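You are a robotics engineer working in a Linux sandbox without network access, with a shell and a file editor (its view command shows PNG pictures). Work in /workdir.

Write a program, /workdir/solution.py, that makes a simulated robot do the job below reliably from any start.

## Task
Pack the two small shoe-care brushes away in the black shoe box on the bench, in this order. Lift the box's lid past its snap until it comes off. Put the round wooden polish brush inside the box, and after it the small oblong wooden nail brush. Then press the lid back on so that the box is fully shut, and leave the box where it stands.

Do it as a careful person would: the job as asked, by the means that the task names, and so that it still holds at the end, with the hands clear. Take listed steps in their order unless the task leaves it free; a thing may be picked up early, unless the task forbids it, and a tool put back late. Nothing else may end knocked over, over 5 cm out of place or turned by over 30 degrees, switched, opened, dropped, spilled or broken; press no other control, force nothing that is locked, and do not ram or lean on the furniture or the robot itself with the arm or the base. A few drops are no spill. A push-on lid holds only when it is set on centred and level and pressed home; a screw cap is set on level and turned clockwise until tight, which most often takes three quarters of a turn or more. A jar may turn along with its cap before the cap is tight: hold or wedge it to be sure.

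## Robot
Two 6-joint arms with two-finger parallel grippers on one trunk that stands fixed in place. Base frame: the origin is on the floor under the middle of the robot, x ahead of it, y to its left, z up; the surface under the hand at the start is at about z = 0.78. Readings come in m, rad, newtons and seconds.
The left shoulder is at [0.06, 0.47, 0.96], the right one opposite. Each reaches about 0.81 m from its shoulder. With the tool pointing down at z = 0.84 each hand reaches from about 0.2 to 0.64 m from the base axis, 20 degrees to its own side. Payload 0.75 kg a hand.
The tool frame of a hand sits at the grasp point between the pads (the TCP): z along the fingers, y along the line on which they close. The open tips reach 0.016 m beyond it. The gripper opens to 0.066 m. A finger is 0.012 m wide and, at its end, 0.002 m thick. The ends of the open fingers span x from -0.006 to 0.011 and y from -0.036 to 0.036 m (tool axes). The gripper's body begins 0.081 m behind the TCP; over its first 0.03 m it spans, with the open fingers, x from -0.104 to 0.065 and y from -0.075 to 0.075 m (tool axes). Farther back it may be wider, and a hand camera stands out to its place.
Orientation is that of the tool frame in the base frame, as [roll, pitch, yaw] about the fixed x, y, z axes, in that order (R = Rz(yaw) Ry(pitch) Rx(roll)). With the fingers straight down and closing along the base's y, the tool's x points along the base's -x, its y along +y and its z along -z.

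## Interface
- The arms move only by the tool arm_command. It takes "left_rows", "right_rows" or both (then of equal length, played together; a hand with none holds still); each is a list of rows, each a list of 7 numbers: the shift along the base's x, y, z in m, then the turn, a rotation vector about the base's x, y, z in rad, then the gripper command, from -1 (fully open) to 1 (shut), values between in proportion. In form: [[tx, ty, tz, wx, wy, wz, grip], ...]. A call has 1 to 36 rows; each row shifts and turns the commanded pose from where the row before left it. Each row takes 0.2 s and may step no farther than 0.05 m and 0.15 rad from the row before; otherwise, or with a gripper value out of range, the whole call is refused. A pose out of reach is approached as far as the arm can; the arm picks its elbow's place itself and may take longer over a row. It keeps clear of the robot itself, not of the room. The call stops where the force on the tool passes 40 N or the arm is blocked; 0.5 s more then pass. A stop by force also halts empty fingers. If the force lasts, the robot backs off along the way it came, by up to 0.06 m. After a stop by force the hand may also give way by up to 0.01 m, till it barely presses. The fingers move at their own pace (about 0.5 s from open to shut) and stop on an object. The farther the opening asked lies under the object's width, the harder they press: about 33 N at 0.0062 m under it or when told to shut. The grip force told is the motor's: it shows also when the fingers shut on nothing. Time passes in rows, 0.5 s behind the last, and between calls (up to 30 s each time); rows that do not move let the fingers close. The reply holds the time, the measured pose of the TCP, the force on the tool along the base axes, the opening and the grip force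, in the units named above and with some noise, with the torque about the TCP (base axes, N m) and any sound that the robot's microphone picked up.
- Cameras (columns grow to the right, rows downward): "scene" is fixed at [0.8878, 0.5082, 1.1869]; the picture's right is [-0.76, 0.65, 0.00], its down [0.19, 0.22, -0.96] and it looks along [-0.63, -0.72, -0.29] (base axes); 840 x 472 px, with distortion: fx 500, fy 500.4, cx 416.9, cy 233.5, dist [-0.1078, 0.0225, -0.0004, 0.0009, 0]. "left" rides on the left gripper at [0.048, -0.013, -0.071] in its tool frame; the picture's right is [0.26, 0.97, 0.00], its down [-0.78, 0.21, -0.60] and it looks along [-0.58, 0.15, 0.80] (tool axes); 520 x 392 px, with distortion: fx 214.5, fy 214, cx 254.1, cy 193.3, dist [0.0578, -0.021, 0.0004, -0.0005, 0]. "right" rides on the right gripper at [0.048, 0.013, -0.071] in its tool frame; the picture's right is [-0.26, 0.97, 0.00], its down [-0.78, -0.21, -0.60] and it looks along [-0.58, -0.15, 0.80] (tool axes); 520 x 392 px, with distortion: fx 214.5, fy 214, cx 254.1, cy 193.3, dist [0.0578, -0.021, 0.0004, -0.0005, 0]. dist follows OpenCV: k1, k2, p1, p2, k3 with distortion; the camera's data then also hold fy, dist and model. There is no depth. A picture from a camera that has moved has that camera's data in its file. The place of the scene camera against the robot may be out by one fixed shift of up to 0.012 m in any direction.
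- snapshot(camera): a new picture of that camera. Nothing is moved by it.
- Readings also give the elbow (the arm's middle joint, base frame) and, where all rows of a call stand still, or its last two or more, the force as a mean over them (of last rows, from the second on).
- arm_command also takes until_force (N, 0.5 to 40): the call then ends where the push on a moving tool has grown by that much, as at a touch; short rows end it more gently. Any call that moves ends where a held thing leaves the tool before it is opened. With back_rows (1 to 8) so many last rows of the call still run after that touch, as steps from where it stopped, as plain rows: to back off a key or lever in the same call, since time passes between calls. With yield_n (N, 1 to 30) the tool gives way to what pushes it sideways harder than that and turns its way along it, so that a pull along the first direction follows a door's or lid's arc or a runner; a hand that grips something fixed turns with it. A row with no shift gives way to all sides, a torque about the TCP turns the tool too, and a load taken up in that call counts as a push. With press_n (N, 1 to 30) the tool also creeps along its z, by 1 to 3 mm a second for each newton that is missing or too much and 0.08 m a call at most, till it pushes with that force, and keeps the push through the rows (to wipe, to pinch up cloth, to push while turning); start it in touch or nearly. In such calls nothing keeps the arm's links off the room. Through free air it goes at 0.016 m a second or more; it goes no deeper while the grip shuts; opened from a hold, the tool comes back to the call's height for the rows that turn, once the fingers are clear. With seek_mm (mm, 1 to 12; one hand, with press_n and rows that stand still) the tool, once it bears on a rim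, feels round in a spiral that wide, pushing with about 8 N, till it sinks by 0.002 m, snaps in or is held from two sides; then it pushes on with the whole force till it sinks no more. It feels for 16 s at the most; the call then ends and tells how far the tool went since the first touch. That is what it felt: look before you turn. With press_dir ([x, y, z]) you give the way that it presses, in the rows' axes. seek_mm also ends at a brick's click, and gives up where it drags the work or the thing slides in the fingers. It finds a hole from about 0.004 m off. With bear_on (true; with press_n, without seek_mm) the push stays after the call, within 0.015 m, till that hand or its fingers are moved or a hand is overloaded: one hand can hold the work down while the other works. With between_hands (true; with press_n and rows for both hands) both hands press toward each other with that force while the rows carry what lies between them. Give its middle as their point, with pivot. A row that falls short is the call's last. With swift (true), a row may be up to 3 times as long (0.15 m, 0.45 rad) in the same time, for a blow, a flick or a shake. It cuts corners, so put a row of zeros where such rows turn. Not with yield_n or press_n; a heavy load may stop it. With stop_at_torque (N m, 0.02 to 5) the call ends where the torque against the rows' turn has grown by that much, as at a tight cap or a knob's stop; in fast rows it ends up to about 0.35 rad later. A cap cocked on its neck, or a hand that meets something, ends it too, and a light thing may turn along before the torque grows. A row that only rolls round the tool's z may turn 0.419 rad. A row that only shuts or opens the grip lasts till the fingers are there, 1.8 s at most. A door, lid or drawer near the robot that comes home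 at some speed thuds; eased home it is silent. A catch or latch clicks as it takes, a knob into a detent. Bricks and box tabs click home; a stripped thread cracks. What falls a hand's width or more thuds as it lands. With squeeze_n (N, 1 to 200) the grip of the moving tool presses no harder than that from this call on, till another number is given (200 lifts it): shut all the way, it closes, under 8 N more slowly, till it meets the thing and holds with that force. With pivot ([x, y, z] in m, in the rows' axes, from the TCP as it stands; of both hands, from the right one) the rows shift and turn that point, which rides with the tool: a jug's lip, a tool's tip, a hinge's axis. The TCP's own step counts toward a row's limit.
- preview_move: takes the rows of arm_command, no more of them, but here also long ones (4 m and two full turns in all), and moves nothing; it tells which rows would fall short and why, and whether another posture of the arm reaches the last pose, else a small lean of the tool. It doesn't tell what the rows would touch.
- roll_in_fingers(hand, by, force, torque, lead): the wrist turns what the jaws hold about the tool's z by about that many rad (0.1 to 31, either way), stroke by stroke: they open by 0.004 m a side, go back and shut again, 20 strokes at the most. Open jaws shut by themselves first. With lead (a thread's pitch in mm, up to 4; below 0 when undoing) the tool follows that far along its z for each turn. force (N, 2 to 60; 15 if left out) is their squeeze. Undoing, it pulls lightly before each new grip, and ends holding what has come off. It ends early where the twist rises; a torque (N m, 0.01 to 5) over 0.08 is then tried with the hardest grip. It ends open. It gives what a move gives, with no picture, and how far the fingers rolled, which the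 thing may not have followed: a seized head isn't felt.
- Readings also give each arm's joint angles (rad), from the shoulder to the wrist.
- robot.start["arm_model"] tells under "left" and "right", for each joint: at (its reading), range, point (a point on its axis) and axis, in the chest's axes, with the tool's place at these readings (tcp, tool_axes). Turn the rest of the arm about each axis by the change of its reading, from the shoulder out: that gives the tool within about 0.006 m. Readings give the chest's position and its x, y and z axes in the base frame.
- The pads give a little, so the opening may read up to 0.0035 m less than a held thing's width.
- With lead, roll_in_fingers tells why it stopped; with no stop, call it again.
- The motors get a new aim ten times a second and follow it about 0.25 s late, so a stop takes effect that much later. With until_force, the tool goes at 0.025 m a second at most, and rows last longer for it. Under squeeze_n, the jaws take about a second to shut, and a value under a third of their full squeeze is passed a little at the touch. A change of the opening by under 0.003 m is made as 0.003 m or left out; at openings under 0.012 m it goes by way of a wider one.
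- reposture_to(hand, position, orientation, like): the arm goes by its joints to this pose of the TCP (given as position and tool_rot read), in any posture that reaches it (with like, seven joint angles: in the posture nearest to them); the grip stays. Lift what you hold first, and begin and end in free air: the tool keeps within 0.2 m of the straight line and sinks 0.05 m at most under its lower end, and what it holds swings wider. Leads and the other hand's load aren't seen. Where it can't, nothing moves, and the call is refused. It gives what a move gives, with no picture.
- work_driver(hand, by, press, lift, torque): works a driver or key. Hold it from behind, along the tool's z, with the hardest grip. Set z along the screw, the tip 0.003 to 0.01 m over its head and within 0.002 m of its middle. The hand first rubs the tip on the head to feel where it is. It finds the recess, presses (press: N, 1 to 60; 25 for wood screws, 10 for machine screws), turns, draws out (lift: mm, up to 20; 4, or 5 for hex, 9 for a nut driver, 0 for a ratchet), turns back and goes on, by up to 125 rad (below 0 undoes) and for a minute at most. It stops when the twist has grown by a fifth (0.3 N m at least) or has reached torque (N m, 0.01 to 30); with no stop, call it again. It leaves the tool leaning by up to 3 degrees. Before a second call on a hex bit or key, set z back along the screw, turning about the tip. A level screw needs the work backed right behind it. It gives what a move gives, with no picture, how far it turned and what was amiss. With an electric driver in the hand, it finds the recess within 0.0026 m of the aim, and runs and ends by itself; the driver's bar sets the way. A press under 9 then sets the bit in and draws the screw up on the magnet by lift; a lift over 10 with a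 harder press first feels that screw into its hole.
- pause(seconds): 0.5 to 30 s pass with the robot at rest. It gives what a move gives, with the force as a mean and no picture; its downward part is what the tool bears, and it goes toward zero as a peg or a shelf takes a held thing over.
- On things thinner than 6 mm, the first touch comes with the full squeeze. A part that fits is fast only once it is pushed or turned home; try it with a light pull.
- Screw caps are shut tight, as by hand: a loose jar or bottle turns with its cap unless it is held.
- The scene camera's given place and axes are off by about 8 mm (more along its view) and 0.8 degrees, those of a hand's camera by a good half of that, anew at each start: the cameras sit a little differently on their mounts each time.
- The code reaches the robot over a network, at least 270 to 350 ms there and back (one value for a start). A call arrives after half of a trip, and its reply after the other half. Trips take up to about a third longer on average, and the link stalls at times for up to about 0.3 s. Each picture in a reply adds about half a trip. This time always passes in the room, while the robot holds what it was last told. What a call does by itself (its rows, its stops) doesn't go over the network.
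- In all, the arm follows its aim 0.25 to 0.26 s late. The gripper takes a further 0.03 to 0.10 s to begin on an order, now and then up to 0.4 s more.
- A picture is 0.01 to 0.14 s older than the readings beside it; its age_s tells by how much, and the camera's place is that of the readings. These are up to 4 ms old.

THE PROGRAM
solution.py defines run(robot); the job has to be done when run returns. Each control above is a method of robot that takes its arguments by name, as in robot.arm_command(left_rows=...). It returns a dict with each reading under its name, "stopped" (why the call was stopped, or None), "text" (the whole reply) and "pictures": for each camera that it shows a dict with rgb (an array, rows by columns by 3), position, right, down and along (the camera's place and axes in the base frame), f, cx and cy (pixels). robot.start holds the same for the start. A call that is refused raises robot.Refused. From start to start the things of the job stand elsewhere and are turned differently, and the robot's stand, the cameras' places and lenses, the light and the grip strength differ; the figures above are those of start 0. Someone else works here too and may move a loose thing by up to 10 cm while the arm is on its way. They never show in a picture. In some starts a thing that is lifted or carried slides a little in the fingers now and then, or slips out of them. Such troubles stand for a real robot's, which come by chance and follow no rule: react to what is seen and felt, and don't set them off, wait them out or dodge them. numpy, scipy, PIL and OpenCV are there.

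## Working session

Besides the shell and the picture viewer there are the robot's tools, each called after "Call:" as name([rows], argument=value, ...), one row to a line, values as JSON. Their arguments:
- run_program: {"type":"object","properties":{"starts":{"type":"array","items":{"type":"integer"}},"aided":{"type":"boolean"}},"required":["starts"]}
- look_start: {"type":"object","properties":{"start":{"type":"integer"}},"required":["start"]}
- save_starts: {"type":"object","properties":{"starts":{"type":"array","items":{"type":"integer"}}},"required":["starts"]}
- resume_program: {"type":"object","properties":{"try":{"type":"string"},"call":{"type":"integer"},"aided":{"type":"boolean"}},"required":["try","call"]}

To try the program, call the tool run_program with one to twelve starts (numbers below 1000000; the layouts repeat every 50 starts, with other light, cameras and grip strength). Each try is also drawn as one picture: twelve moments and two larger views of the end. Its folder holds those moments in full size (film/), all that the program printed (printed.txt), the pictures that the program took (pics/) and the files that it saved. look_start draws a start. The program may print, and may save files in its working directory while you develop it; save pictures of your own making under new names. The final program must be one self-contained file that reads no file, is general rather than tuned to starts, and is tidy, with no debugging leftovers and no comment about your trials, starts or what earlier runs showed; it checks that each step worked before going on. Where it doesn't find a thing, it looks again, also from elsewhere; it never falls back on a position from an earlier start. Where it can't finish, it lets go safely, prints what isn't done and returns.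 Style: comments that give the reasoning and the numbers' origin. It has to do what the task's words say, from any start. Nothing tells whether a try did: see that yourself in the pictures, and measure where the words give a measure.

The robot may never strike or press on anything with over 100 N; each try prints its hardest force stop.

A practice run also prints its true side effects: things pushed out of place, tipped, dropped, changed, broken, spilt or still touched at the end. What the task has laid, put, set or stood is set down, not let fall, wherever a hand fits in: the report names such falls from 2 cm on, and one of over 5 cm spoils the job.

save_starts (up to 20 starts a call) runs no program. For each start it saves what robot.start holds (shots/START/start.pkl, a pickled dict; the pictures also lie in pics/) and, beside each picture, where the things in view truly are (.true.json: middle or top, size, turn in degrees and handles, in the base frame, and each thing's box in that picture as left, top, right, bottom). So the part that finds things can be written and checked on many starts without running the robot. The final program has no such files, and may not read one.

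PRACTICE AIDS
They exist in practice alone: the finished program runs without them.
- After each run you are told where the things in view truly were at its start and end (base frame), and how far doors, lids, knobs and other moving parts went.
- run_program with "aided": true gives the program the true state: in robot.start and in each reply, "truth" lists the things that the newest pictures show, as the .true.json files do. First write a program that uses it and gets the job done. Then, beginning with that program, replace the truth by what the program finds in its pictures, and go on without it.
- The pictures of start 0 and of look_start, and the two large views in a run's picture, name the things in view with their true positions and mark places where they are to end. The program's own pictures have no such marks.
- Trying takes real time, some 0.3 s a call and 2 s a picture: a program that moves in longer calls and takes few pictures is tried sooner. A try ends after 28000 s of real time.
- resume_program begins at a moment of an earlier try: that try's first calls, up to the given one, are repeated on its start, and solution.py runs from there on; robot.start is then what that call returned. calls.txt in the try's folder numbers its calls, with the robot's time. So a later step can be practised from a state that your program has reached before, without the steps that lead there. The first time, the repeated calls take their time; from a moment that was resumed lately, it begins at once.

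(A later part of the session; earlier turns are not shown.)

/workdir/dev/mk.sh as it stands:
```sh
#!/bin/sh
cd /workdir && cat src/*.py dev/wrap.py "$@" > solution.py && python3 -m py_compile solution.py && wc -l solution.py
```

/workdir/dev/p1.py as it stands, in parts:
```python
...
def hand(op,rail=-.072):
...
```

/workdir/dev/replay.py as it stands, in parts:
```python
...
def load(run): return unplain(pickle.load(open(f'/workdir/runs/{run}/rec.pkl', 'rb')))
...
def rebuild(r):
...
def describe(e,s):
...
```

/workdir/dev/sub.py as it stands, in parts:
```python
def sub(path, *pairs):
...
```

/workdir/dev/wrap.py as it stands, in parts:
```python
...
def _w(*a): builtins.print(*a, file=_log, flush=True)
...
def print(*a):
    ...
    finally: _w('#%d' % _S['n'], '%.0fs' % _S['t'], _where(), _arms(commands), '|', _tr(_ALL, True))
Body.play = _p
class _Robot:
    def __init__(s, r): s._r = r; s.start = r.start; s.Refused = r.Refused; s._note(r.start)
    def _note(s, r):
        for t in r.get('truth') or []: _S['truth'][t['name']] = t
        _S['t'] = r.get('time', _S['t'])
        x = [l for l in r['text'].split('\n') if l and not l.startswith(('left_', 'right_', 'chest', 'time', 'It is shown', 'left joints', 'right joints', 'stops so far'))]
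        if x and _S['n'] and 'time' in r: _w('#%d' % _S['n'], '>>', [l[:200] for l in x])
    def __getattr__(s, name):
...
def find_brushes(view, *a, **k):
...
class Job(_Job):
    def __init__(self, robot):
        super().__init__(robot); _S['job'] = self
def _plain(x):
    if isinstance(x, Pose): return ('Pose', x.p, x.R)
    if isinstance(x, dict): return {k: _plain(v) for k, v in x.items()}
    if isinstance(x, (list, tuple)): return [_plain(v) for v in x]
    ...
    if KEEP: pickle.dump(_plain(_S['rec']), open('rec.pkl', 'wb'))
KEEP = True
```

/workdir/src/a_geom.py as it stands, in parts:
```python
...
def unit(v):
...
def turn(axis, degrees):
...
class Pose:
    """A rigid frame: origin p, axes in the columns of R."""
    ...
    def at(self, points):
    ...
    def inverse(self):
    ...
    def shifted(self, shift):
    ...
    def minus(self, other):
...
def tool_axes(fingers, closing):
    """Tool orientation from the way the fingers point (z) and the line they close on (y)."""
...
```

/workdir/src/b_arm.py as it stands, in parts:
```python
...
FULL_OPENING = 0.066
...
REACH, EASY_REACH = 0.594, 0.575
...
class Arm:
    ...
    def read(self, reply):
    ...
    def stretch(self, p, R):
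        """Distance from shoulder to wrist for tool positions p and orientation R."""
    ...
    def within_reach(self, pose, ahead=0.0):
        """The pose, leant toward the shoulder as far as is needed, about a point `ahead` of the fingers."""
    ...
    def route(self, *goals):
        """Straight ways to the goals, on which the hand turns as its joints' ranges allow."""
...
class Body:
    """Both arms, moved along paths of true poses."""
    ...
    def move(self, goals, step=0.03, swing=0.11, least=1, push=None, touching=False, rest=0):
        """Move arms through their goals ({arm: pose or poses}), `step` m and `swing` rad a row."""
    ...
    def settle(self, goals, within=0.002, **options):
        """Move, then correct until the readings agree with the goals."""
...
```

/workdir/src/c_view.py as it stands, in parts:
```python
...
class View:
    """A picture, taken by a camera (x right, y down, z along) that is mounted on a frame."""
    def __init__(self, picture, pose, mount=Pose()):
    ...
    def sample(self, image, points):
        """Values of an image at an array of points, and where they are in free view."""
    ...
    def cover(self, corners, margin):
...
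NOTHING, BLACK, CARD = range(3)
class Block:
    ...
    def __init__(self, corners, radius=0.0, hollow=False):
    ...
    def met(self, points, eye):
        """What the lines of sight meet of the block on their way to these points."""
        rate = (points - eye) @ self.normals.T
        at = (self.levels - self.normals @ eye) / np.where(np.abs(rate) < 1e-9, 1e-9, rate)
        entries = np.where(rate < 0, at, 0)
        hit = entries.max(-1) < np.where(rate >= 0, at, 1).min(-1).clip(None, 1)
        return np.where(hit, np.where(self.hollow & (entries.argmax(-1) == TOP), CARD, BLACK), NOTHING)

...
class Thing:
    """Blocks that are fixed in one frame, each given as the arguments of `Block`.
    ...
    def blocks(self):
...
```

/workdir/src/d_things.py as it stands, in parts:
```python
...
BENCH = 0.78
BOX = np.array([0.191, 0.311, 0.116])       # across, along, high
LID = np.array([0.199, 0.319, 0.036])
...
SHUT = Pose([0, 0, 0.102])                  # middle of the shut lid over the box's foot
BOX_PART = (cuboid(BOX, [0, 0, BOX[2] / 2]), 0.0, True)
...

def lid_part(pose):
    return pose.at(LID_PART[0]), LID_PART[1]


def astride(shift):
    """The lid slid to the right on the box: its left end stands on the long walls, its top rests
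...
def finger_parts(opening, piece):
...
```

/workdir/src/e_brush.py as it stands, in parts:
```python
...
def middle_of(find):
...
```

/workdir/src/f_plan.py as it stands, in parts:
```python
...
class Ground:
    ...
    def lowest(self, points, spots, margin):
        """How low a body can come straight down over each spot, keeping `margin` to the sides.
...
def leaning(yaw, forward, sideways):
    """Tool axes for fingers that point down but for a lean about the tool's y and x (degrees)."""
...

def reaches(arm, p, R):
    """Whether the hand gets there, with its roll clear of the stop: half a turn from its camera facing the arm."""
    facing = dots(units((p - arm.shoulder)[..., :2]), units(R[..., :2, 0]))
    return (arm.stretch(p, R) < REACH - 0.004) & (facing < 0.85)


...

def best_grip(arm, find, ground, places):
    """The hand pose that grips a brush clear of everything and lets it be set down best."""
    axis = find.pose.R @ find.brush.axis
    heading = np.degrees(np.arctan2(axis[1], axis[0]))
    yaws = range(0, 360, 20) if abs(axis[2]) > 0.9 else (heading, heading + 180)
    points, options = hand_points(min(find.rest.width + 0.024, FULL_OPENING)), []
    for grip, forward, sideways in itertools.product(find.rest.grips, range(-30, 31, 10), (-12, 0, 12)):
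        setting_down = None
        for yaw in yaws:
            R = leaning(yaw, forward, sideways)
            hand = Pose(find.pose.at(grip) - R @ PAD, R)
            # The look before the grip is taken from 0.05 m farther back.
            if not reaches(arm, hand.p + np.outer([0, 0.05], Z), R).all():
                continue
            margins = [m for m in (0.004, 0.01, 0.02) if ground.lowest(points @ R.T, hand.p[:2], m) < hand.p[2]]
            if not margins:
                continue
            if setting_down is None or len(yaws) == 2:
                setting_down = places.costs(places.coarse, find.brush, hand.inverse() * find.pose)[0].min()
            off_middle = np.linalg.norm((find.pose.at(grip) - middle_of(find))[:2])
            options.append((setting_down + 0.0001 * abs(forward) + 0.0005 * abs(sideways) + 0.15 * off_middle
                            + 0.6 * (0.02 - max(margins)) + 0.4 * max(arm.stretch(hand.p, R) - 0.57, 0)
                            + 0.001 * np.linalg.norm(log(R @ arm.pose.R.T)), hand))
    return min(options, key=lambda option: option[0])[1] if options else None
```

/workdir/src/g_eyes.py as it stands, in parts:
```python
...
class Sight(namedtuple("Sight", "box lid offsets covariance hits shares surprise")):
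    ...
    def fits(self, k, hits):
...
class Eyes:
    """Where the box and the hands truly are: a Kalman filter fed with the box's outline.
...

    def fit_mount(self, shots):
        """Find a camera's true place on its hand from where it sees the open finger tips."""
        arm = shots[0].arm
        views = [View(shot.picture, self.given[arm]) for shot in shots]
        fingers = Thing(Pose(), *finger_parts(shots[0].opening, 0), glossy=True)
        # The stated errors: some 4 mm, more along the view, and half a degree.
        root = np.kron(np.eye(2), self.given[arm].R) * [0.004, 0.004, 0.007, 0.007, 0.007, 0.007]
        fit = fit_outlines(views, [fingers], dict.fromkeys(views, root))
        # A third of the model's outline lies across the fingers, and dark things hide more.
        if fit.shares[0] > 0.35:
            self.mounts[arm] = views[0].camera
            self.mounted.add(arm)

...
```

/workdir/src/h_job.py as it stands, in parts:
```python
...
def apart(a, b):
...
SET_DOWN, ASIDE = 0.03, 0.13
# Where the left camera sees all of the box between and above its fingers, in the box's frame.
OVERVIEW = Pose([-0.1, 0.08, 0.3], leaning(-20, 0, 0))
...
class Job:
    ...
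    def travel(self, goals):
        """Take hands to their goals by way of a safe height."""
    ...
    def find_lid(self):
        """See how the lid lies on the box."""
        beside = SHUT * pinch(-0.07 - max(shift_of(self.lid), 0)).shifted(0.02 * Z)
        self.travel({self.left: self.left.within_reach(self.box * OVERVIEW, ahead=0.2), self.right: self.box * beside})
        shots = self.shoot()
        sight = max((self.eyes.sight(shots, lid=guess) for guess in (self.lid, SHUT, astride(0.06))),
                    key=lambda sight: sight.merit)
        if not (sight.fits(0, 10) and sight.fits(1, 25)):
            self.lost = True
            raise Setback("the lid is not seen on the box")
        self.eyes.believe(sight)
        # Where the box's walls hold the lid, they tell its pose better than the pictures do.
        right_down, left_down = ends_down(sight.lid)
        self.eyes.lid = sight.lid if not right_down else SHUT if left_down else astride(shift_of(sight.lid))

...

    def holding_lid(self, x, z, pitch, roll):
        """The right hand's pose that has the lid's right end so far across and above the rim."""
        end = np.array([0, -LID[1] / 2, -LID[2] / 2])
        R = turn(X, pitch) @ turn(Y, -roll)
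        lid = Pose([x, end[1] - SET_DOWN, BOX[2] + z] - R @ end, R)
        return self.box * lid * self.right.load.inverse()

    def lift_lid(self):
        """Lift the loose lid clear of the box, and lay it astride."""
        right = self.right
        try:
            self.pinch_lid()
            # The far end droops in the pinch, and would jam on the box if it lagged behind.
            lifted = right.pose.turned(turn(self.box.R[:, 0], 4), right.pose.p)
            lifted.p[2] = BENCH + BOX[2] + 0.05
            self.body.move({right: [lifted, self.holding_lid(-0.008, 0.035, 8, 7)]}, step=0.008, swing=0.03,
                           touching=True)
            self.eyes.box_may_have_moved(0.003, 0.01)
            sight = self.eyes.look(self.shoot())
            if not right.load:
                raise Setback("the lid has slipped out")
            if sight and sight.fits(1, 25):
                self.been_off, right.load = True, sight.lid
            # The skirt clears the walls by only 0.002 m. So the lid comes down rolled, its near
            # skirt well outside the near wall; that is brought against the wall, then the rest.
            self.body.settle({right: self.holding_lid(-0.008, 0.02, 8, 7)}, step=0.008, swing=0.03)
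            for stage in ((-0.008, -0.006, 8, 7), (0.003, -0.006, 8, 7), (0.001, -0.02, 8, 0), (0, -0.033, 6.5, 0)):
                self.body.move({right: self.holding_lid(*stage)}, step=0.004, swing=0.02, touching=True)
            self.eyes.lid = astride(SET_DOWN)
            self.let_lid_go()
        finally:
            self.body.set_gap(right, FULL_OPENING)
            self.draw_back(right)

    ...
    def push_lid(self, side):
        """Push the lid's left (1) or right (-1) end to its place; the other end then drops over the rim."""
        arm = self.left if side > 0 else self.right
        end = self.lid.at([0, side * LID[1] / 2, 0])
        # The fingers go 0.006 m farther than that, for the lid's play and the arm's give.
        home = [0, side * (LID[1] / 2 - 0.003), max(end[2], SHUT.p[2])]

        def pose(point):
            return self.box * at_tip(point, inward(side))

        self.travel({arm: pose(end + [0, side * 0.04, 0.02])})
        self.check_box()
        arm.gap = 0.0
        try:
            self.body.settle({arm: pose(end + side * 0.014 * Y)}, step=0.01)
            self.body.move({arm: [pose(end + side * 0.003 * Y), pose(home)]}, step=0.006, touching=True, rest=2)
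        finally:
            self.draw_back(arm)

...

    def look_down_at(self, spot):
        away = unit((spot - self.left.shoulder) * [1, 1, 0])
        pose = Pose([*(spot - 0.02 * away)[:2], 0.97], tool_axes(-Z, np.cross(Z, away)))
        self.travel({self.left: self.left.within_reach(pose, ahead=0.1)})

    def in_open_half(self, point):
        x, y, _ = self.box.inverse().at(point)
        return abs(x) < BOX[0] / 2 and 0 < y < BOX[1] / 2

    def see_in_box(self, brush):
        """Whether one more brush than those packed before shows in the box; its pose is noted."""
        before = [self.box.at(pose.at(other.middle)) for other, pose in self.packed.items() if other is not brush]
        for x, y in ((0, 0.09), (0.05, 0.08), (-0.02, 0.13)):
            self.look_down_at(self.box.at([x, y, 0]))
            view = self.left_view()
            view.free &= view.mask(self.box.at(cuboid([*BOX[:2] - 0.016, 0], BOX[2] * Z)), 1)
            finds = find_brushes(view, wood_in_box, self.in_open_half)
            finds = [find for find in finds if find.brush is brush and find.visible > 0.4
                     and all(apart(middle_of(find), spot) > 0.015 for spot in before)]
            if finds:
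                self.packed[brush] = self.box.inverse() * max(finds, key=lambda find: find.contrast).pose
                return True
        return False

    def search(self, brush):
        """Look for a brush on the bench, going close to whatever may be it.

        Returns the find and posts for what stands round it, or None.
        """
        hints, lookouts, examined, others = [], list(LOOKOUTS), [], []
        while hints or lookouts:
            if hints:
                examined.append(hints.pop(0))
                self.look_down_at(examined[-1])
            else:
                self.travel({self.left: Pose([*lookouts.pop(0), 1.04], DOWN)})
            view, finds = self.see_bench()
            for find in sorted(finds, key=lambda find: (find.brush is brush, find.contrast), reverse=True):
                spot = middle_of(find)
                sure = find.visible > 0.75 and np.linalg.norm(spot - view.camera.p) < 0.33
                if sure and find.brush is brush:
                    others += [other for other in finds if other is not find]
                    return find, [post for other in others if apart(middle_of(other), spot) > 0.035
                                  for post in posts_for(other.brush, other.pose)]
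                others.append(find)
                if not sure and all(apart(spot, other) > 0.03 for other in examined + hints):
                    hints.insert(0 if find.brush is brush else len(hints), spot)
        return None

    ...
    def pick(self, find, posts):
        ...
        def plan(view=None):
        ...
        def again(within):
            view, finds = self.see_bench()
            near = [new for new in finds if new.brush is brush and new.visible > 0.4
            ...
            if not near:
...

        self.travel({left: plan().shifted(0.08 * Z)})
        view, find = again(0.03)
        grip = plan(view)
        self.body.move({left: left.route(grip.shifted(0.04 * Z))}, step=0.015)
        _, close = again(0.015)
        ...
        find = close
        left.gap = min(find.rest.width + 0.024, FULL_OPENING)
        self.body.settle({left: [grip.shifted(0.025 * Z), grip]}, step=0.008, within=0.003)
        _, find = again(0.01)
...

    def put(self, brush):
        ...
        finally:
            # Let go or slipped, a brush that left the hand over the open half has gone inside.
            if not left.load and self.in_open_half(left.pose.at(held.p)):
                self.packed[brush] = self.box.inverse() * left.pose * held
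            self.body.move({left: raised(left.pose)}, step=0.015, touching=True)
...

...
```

View /workdir/dev/o.png

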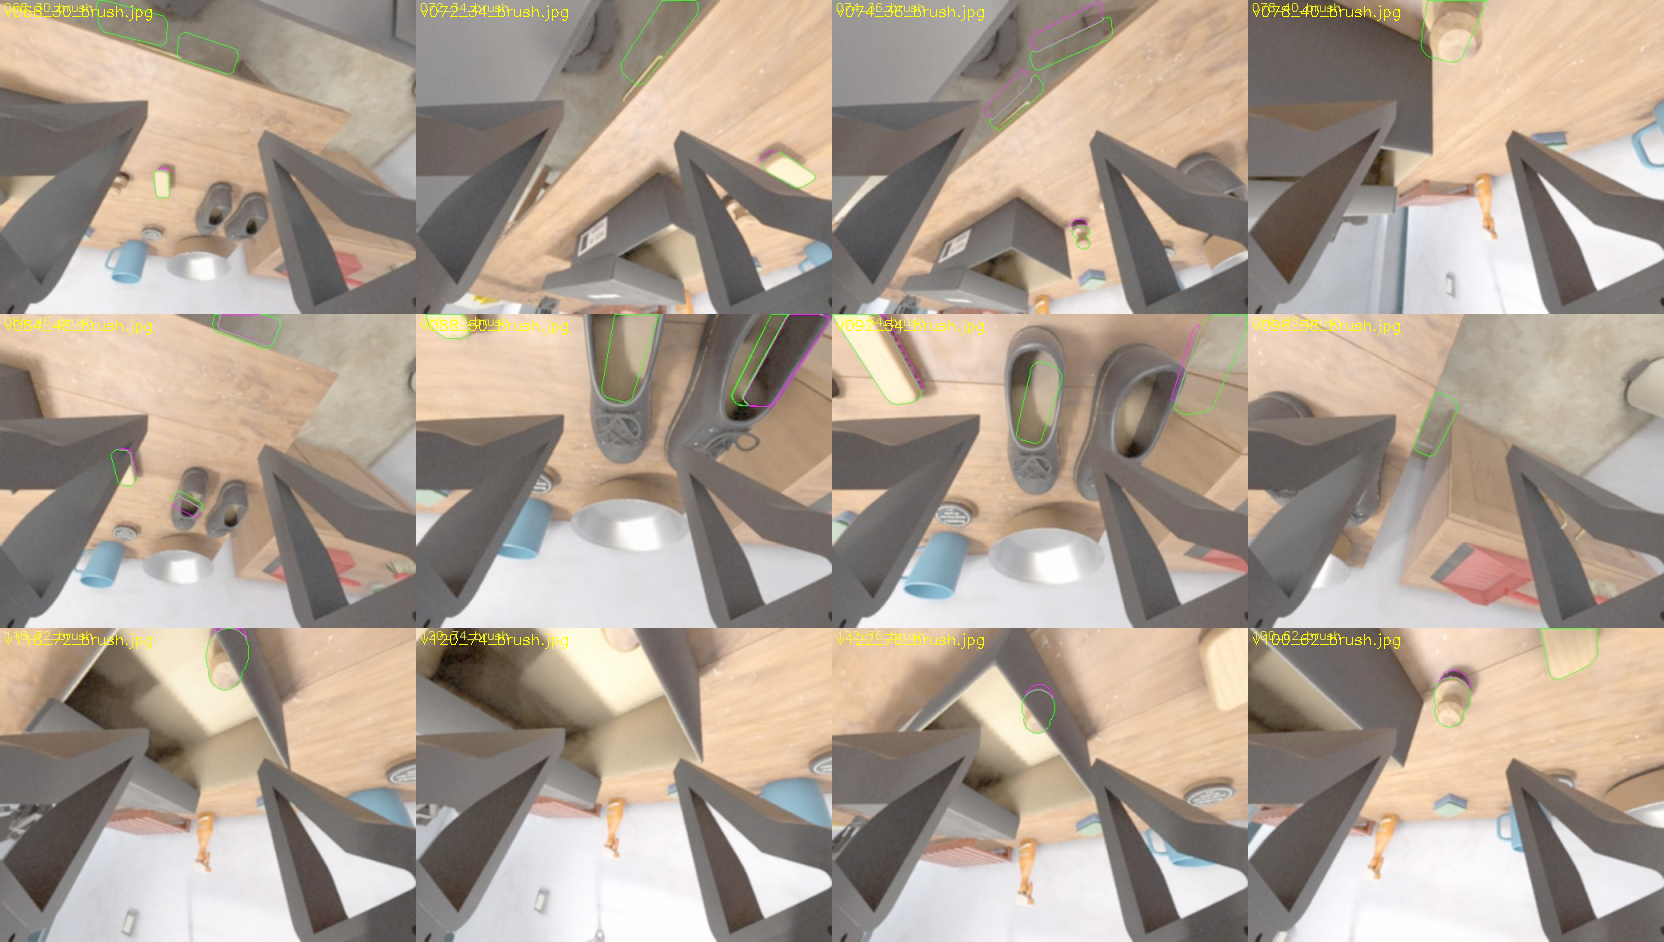

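```bash
cd /workdir/dev; cat > /tmp/ed.py <<'EOF'
from sub import sub
sub('src/c_view.py',("at = (self.levels - self.normals @ eye) / np.where","at = (self.levels - eye @ self.normals.T) / np.where"))
sub('src/f_plan.py',
("def reaches(arm, p, R):","def reaches(arm, p, R, reach=REACH - 0.004):"),
("(arm.stretch(p, R) < REACH - 0.004) & (facing < 0.85)","(arm.stretch(p, R) < reach) & (facing < 0.85)"),
("def best_grip(","""def hovering(grip, back):
    \"\"\"A pose on the way down to a grip. Drawn back along its fingers, the hand keeps the brush in view.\"\"\"
    return grip.shifted(0.02 * Z - back * grip.R[:, 2])


def best_grip("""),
("""            # The look before the grip is taken from 0.05 m farther back.
            if not reaches(arm, hand.p + np.outer([0, 0.05], Z), R).all():
                continue
            margins = [m for m in (0.004, 0.01, 0.02) if ground.lowest(points @ R.T, hand.p[:2], m) < hand.p[2]]
""","""            if not reaches(arm, hand.p, R):
                continue
            way = np.array([hand.p, hovering(hand, 0.025).p, hovering(hand, 0.055).p])
            margins = [m for m in (0.004, 0.01, 0.02) if all(ground.lowest(points @ R.T, way[:, :2], m) < way[:, 2])]
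"""))
sub('src/g_eyes.py',
("    def fit_mount(self, shots):","""    def viewpoint(self, arm, spot, tried=()):
        \"\"\"The hand pose, well above everything and away from those tried, that best sees round a spot.\"\"\"
        view = View(self.body.robot.start["pictures"][arm.side], Pose(), self.mounts[arm])
        for corners, _ in finger_parts(FULL_OPENING, 0) + finger_parts(FULL_OPENING, 1):
            view.cover(corners, 1)
        view.free = cv2.erode(view.free, np.ones((31, 31)), borderValue=0)
        random = np.random.default_rng(0)
        R = leaning(*random.uniform([0, -45, -30], [360, 45, 30], (20000, 3)).T)
        p = spot * [1, 1, 0] + random.uniform([-0.18, -0.18, 0.975], [0.12, 0.18, 1.05], (20000, 3))
        near = reaches(arm, p, R, max(EASY_REACH, np.percentile(arm.stretch(p, R), 1)))
        p, R = p[near], R[near]
        eyes = p + R @ view.mount.p
        points = spot + random.standard_normal((60, 3)) * [0.03, 0.03, 0.01]
        inside = over_box(self.box, spot)
        points = points[over_box(self.box, points) == inside]
        box, lid = Thing(self.box, BOX_PART, lid_part(self.lid)).blocks()
        seen = (view.sample(view.brown, (points - p[:, None]) @ R)[1] & (lid.met(points, eyes[:, None]) == NOTHING)
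                & (box.met(points, eyes[:, None]) == (CARD if inside else NOTHING)))
        turns = Rotation.from_matrix(R @ arm.pose.R.T).magnitude()
        score = seen.mean(1) - 1.5 * np.linalg.norm(eyes - spot, axis=1) - 0.04 * turns
        for pose in tried:
            score -= 0.5 * (np.linalg.norm(eyes - pose.at(view.mount.p), axis=1) < 0.06)
        return Pose(p[score.argmax()], R[score.argmax()])

    def fit_mount(self, shots):"""))
sub('src/d_things.py',("def lid_part(pose):","""def over_box(box, points):
    return np.all(np.abs(box.inverse().at(points))[..., :2] < BOX[:2] / 2, -1)


def lid_part(pose):"""))
sub('src/h_job.py',
("""    def look_down_at(self, spot):
        away = unit((spot - self.left.shoulder) * [1, 1, 0])
        pose = Pose([*(spot - 0.02 * away)[:2], 0.97], tool_axes(-Z, np.cross(Z, away)))
        self.travel({self.left: self.left.within_reach(pose, ahead=0.1)})

    def in_open_half(self, point):
        x, y, _ = self.box.inverse().at(point)
        return abs(x) < BOX[0] / 2 and 0 < y < BOX[1] / 2

""",""),
("""        for x, y in ((0, 0.09), (0.05, 0.08), (-0.02, 0.13)):
            self.look_down_at(self.box.at([x, y, 0]))
""","""        x, y, _ = self.packed[brush].at(brush.middle) if brush in self.packed else 0.08 * Y
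        spot, tried = self.box.at([np.clip(x, -0.07, 0.07), np.clip(y, 0.02, 0.13), 0.03]), []
        for _ in range(3):
            tried.append(self.eyes.viewpoint(self.left, spot, tried))
            self.travel({self.left: tried[-1]})
"""),
("find_brushes(view, wood_in_box, self.in_open_half)","find_brushes(view, wood_in_box, lambda p: over_box(self.box, p))"),
("""find.visible > 0.4
                     and all(apart(middle_of(find), spot) > 0.015 for spot in before)]""","""find.visible > 0.4
                     and all(apart(middle_of(find), other) > 0.015 for other in before)]"""),
("self.look_down_at(examined[-1])","self.travel({self.left: self.eyes.viewpoint(self.left, examined[-1])})"),
("""            # Let go or slipped, a brush that left the hand over the open half has gone inside.
            if not left.load and self.in_open_half(left.pose.at(held.p)):
""","""            # Let go or slipped, a brush that left the hand over the box has most likely gone inside.
            if not left.load and over_box(self.box, left.pose.at(held.p)):
"""),
("self.travel({left: plan().shifted(0.08 * Z)})","self.travel({left: hovering(plan(), 0.055)})"),
("left.route(grip.shifted(0.04 * Z))","left.route(hovering(grip, 0.025))"),
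("[grip.shifted(0.025 * Z), grip]","[hovering(grip, 0.0), grip]"),
# funnel
("""    def holding_lid(self, x, z, pitch, roll):
        \"\"\"The right hand's pose that has the lid's right end so far across and above the rim.\"\"\"
        end = np.array([0, -LID[1] / 2, -LID[2] / 2])
        R = turn(X, pitch) @ turn(Y, -roll)
        lid = Pose([x, end[1] - SET_DOWN, BOX[2] + z] - R @ end, R)
        return self.box * lid * self.right.load.inverse()
""","""    def holding_lid(self, x, z, pitch, roll, yaw):
        \"\"\"The right hand's pose that has the lid's underside so far across and above the right wall.\"\"\"
        R = turn(Z, yaw) @ turn(X, pitch) @ turn(Y, -roll)
        lid = Pose([x, -BOX[1] / 2, BOX[2] + z] - R @ [0, SET_DOWN - BOX[1] / 2, -LID[2] / 2], R)
        return self.box * lid * self.right.load.inverse()
"""),
("self.holding_lid(-0.008, 0.035, 8, 7)]","self.holding_lid(-0.008, 0.038, *FUNNEL[0][2:])]"),
("""            # The skirt clears the walls by only 0.002 m. So the lid comes down rolled, its near
            # skirt well outside the near wall; that is brought against the wall, then the rest.
            self.body.settle({right: self.holding_lid(-0.008, 0.02, 8, 7)}, step=0.008, swing=0.03)
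            for stage in ((-0.008, -0.006, 8, 7), (0.003, -0.006, 8, 7), (0.001, -0.02, 8, 0), (0, -0.033, 6.5, 0)):
""","""            self.body.settle({right: self.holding_lid(*FUNNEL[0])}, step=0.008, swing=0.03)
            for stage in FUNNEL[1:]:
"""),
("# Where the left camera sees all","""# The skirt clears the walls by only 0.001 m, less than the hand can aim. So the lid comes down
# rolled, its near skirt well outside the near wall, and turned, so that this skirt meets the
# box's corner first. It is then rolled level while it nudges that corner along, which makes the
# far skirt drop just outside its wall. Each stage holds the arguments of `holding_lid`.
FUNNEL = [(-0.008, 0.022, 8, 7, 2.5), (-0.008, 0.0, 8, 7, 2.5), (0.0, -0.002, 8, 5.5, 2.5),
          (0.006, -0.01, 8, 0, 2.5), (0.003, -0.019, 8, 0, 0.5), (0.0, -0.029, 6.5, 0, 0)]
# Where the left camera sees all"""),
("""        sight = max((self.eyes.sight(shots, lid=guess) for guess in (self.lid, SHUT, astride(0.06))),
                    key=lambda sight: sight.merit)
        if not (sight.fits(0, 10) and sight.fits(1, 25)):
            self.lost = True
""","""        # A lid that has slipped out of the fingers may lie on the rim anyhow.
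        askew = [Pose([x, y, BOX[2] + LID[2] / 4], turn(Z, yaw) @ turn(X, 5))
                 for x, y, yaw in itertools.product((-0.035, 0, 0.035), (-0.09, -0.045, 0), (-15, 0, 15))]
        for guesses in ([self.lid, SHUT, astride(SET_DOWN), astride(0.08)], askew):
            sight = max((self.eyes.sight(shots, lid=guess) for guess in guesses), key=lambda sight: sight.merit)
            if sight.fits(0, 10) and sight.fits(1, 25):
                break
        else:
            self.lost = True
"""),
("""        # The fingers go 0.006 m farther than that, for the lid's play and the arm's give.
        home = [0, side * (LID[1] / 2 - 0.003), max(end[2], SHUT.p[2])]
""","""        home = np.array([0, side * LID[1] / 2, max(end[2], SHUT.p[2] - 0.004)])
"""),
("""            self.body.move({arm: [pose(end + side * 0.003 * Y), pose(home)]}, step=0.006, touching=True, rest=2)
""","""            # The slanting fingers touch 0.004 m ahead of their middle. Tilted, the lid only just
            # spans the box, so they lift its end a little as they go the last bit.
            self.body.move({arm: [pose(end + side * 0.004 * Y), pose(home + side * 0.005 * Y)]}, step=0.006, touching=True)
            self.body.move({arm: pose(home + [0, -side * 0.001, 0.012])}, step=0.003, touching=True, rest=2)
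"""))
sub('dev/wrap.py',("Body.play = _p","""Body.play = _p
_move = Body.move
def _m(self, goals, *a, **k):
    _move(self, goals, *a, **k)
    if k.get('touching'):
        for arm, g in goals.items():
            d = (g[-1] if isinstance(g, list) else g).minus(arm.pose); _w('#%d' % _S['n'], '   miss', np.round(d[:3] * 1000).astype(int), np.round(np.degrees(d[3:]), 1))
Body.move = _m"""),
("KEEP = True","KEEP = True\nUPTO = None"),
("""        super().__init__(robot); _S['job'] = self
""","""        super().__init__(robot); _S['job'] = self
    def pack(self, brush):
        if UPTO != 'lid': super().pack(brush)
"""))
EOF
PYTHONPATH=. python3 /tmp/ed.py; cd ..; cat > dev/t6.py <<'EOF'
exec(open('/workdir/dev/replay.py').read())
st=pickle.load(open('shots/14/start.pkl','rb'))
body=Body(types.SimpleNamespace(start=st)); e=Eyes(body); e.lid=astride(.135)
for b in ((.51,-.15),(.46,-.05)):
  e.box=Pose([*b,BENCH])
  for s in (e.box.at([-.016,.12,.03]),e.box.at([-.05,.07,.03]),np.array([.65,.05,.81]),np.array([.27,.2,.8])):
    tried=[]
    for k in range(2):
        t=time.time(); tried.append(e.viewpoint(body.left,s,tried)); P=tried[-1]
        print(b,s,P.p,'z',P.R[:,2],'x',P.R[:,0],'eye',P.at(e.mounts[body.left].p),'%.1fs'%(time.time()-t))
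r=[x for x in load('021_start63') if x['n']==47][0]; e,shots,k=rebuild(r); t=time.time()
S=[e.sight(shots,lid=Pose([x, y, BOX[2] + LID[2] / 4], turn(Z, yaw) @ turn(X, 5))) for x, y, yaw in itertools.product((-0.035, 0, 0.035), (-0.09, -0.045, 0), (-15, 0, 15))]
for s in sorted(S,key=lambda s:-s.merit)[:5]: print(describe(e,s))
print(time.time()-t)
EOF
python3 dev/t6.py
```

```text
(0.51, -0.15) [ 0.494 -0.03   0.81 ] [ 0.429 -0.027  1.024] z [ 0.377 -0.335 -0.863] x [-0.924 -0.203 -0.324] eye [ 0.359 -0.024  1.075] 0.1s
(0.51, -0.15) [ 0.494 -0.03   0.81 ] [0.479 0.026 0.985] z [ 0.234 -0.35  -0.907] x [-0.707 -0.702  0.089] eye [0.437 0.01  1.059] 0.1s
(0.51, -0.15) [ 0.46 -0.08  0.81] [0.504 0.015 0.976] z [ 0.141 -0.538 -0.831] x [-0.567 -0.732  0.377] eye [0.477 0.014 1.058] 0.1s
(0.51, -0.15) [ 0.46 -0.08  0.81] [ 0.448 -0.006  1.006] z [ 0.043 -0.529 -0.847] x [-0.548 -0.722  0.423] eye [ 0.429 -0.008  1.091] 0.1s
(0.51, -0.15) [0.65 0.05 0.81] [0.577 0.123 0.984] z [ 0.307 -0.6   -0.739] x [-0.612  0.471 -0.636] eye [0.517 0.181 1.009] 0.1s
(0.51, -0.15) [0.65 0.05 0.81] [0.559 0.108 0.988] z [ 0.528 -0.213 -0.822] x [-0.849 -0.151 -0.506] eye [0.481 0.105 1.026] 0.1s
(0.51, -0.15) [0.27 0.2  0.8 ] [0.257 0.144 0.992] z [ 0.2   -0.116 -0.973] x [-0.972 -0.151 -0.182] eye [0.198 0.133 1.054] 0.6s
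(0.51, -0.15) [0.27 0.2  0.8 ] [0.294 0.197 0.982] z [-0.302 -0.09  -0.949] x [-0.855 -0.414  0.311] eye [0.28  0.173 1.064] 0.5s
(0.46, -0.05) [0.444 0.07  0.81 ] [0.437 0.106 0.983] z [ 0.098 -0.274 -0.957] x [-0.994 -0.079 -0.079] eye [0.383 0.11  1.051] 0.2s
(0.46, -0.05) [0.444 0.07  0.81 ] [0.399 0.022 0.989] z [ 0.235 -0.453 -0.86 ] x [-0.882  0.273 -0.384] eye [0.336 0.057 1.036] 0.2s
(0.46, -0.05) [0.41 0.02 0.81] [0.454 0.046 0.986] z [-0.039 -0.454 -0.89 ] x [-0.997 -0.039  0.064] eye [0.41  0.066 1.058] 0.2s
(0.46, -0.05) [0.41 0.02 0.81] [0.403 0.056 0.983] z [ 0.098 -0.274 -0.957] x [-0.994 -0.079 -0.079] eye [0.349 0.06  1.051] 0.2s
(0.46, -0.05) [0.65 0.05 0.81] [0.577 0.123 0.984] z [ 0.307 -0.6   -0.739] x [-0.612  0.471 -0.636] eye [0.517 0.181 1.009] 0.1s
(0.46, -0.05) [0.65 0.05 0.81] [0.559 0.108 0.988] z [ 0.528 -0.213 -0.822] x [-0.849 -0.151 -0.506] eye [0.481 0.105 1.026] 0.1s
(0.46, -0.05) [0.27 0.2  0.8 ] [0.257 0.144 0.992] z [ 0.2   -0.116 -0.973] x [-0.972 -0.151 -0.182] eye [0.198 0.133 1.054] 0.5s
(0.46, -0.05) [0.27 0.2  0.8 ] [0.294 0.197 0.982] z [-0.302 -0.09  -0.949] x [-0.855 -0.414  0.311] eye [0.28  0.173 1.064] 0.4s
[72 91] [0.82 0.88] s1.8 box [ 464 -148] y0.2 lid [-34 -86  21] [  7.9 -10.   10.6]
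[72 84] [0.83 0.82] s1.6 box [ 464 -148] y0.2 lid [-35 -85  20] [  8.2 -10.4  10.2]
[61 84] [0.78 0.82] s1.5 box [ 463 -148] y-0.8 lid [-29 -85  21] [ 8.5 -9.1 12.3]
[61 82] [0.79 0.8 ] s1.4 box [ 464 -148] y-0.6 lid [-31 -86  22] [ 8.3 -9.1 11.9]
[60 82] [0.79 0.8 ] s1.4 box [ 463 -148] y-0.8 lid [-30 -86  22] [ 8.4 -9.2 12. ]
2.7670130729675293
```

```bash
cd /workdir && ls -la . src dev && wc -l src/*.py
```

```text
.:
total 132
drwxr-xr-x 10 agent agent  4096 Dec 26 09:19 .
drwxr-xr-x 22 root  root   4096 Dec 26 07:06 ..
drwxr-xr-x  2 agent agent  4096 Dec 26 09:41 __pycache__
drwxr-xr-x  3 agent agent  4096 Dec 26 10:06 dev
-rw-r--r--  1 agent agent     0 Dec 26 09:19 log.txt
drwxr-xr-x  4 agent agent  4096 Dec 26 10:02 old
drwxr-xr-x  2 agent agent  4096 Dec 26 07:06 pics
drwxr-xr-x 36 agent agent  4096 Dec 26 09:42 runs
drwxr-xr-x 22 agent agent  4096 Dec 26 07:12 shots
-rw-r--r--  1 agent agent 83000 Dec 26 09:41 solution.py
drwxr-xr-x  2 agent agent  4096 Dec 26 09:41 src
drwxr-xr-x  3 agent agent  4096 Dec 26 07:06 start0

dev:
total 8560
drwxr-xr-x  3 agent agent    4096 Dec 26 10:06 .
drwxr-xr-x 10 agent agent    4096 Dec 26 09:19 ..
drwxr-xr-x  2 agent agent    4096 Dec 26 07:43 __pycache__
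-rw-r--r--  1 agent agent     458 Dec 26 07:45 an.py
-rw-r--r--  1 agent agent    1288 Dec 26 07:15 camerr.py
-rw-r--r--  1 agent agent    1957 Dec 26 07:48 d1.py
-rw-r--r--  1 agent agent     831 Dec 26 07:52 d2.py
-rw-r--r--  1 agent agent    1169 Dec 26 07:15 e1.py
-rw-r--r--  1 agent agent    1188 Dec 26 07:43 e10.py
-rw-r--r--  1 agent agent     896 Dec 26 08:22 e11.py
-rw-r--r--  1 agent agent     542 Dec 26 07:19 e2.py
-rw-r--r--  1 agent agent     913 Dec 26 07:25 e3.py
-rw-r--r--  1 agent agent     387 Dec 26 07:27 e4.py
-rw-r--r--  1 agent agent     422 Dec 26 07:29 e5.py
-rw-r--r--  1 agent agent    1027 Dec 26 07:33 e6.py
-rw-r--r--  1 agent agent     483 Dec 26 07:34 e7.py
-rw-r--r--  1 agent agent     693 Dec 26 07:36 e8.py
-rw-r--r--  1 agent agent     562 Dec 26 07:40 e9.py
-rw-r--r--  1 agent agent     915 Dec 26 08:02 env.py
-rw-r--r--  1 agent agent    1074 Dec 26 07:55 g1.py
-rw-r--r--  1 agent agent    1351 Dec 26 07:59 g2.py
-rw-r--r--  1 agent agent    1125 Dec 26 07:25 ikt.py
-rw-r--r--  1 agent agent     664 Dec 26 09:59 k1.py
-rw-r--r--  1 agent agent    1263 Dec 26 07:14 kin.py
-rwxr-xr-x  1 agent agent     348 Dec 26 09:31 lg.sh
-rw-r--r--  1 agent agent    3131 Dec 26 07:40 lib0.py
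-rw-r--r--  1 agent agent 3236728 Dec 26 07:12 m0.png
-rw-r--r--  1 agent agent 3360028 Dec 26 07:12 m1.png
-rwxr-xr-x  1 agent agent     127 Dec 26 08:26 mk.sh
-rw-r--r--  1 agent agent     703 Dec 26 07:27 mont.py
-rw-r--r--  1 agent agent 1946770 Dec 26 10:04 o.png
-rw-r--r--  1 agent agent    1915 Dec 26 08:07 p1.py
-rw-r--r--  1 agent agent    1429 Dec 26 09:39 p2.py
-rw-r--r--  1 agent agent     879 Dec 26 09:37 p3.py
-rw-r--r--  1 agent agent     653 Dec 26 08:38 r1.py
-rw-r--r--  1 agent agent     911 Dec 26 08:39 r2.py
-rw-r--r--  1 agent agent    2884 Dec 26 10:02 replay.py
-rw-r--r--  1 agent agent     195 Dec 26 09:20 sub.py
-rw-r--r--  1 agent agent    1332 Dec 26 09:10 t1.py
-rw-r--r--  1 agent agent     450 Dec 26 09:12 t2.py
-rw-r--r--  1 agent agent     615 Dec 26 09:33 t3.py
-rw-r--r--  1 agent agent     413 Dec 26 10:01 t4.py
-rw-r--r--  1 agent agent     803 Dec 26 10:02 t5.py
-rw-r--r--  1 agent agent     914 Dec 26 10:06 t6.py
-rw-r--r--  1 agent agent     801 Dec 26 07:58 v1.py
-rw-r--r--  1 agent agent    1168 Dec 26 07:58 v2.py
-rw-r--r--  1 agent agent     617 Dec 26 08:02 v3.py
-rw-r--r--  1 agent agent     922 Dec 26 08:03 v4.py
-rw-r--r--  1 agent agent    2972 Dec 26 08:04 v5.py
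-rw-r--r--  1 agent agent    1369 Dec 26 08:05 v6.py
-rw-r--r--  1 agent agent    1506 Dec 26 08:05 v7.py
-rw-r--r--  1 agent agent    1710 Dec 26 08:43 v8.py
-rw-r--r--  1 agent agent     670 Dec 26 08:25 v9.py
-rw-r--r--  1 agent agent    6374 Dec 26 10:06 wrap.py

src:
total 104
drwxr-xr-x  2 agent agent  4096 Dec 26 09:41 .
drwxr-xr-x 10 agent agent  4096 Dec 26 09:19 ..
-rw-r--r--  1 agent agent  1783 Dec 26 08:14 a_geom.py
-rw-r--r--  1 agent agent 11149 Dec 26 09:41 b_arm.py
-rw-r--r--  1 agent agent 13113 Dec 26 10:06 c_view.py
-rw-r--r--  1 agent agent  2422 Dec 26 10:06 d_things.py
-rw-r--r--  1 agent agent  8177 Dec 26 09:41 e_brush.py
-rw-r--r--  1 agent agent  9171 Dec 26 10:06 f_plan.py
-rw-r--r--  1 agent agent 10152 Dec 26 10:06 g_eyes.py
-rw-r--r--  1 agent agent 24615 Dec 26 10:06 h_job.py
   69 src/a_geom.py
  229 src/b_arm.py
  244 src/c_view.py
   60 src/d_things.py
  163 src/e_brush.py
  171 src/f_plan.py
  190 src/g_eyes.py
  510 src/h_job.py
 1636 total
```

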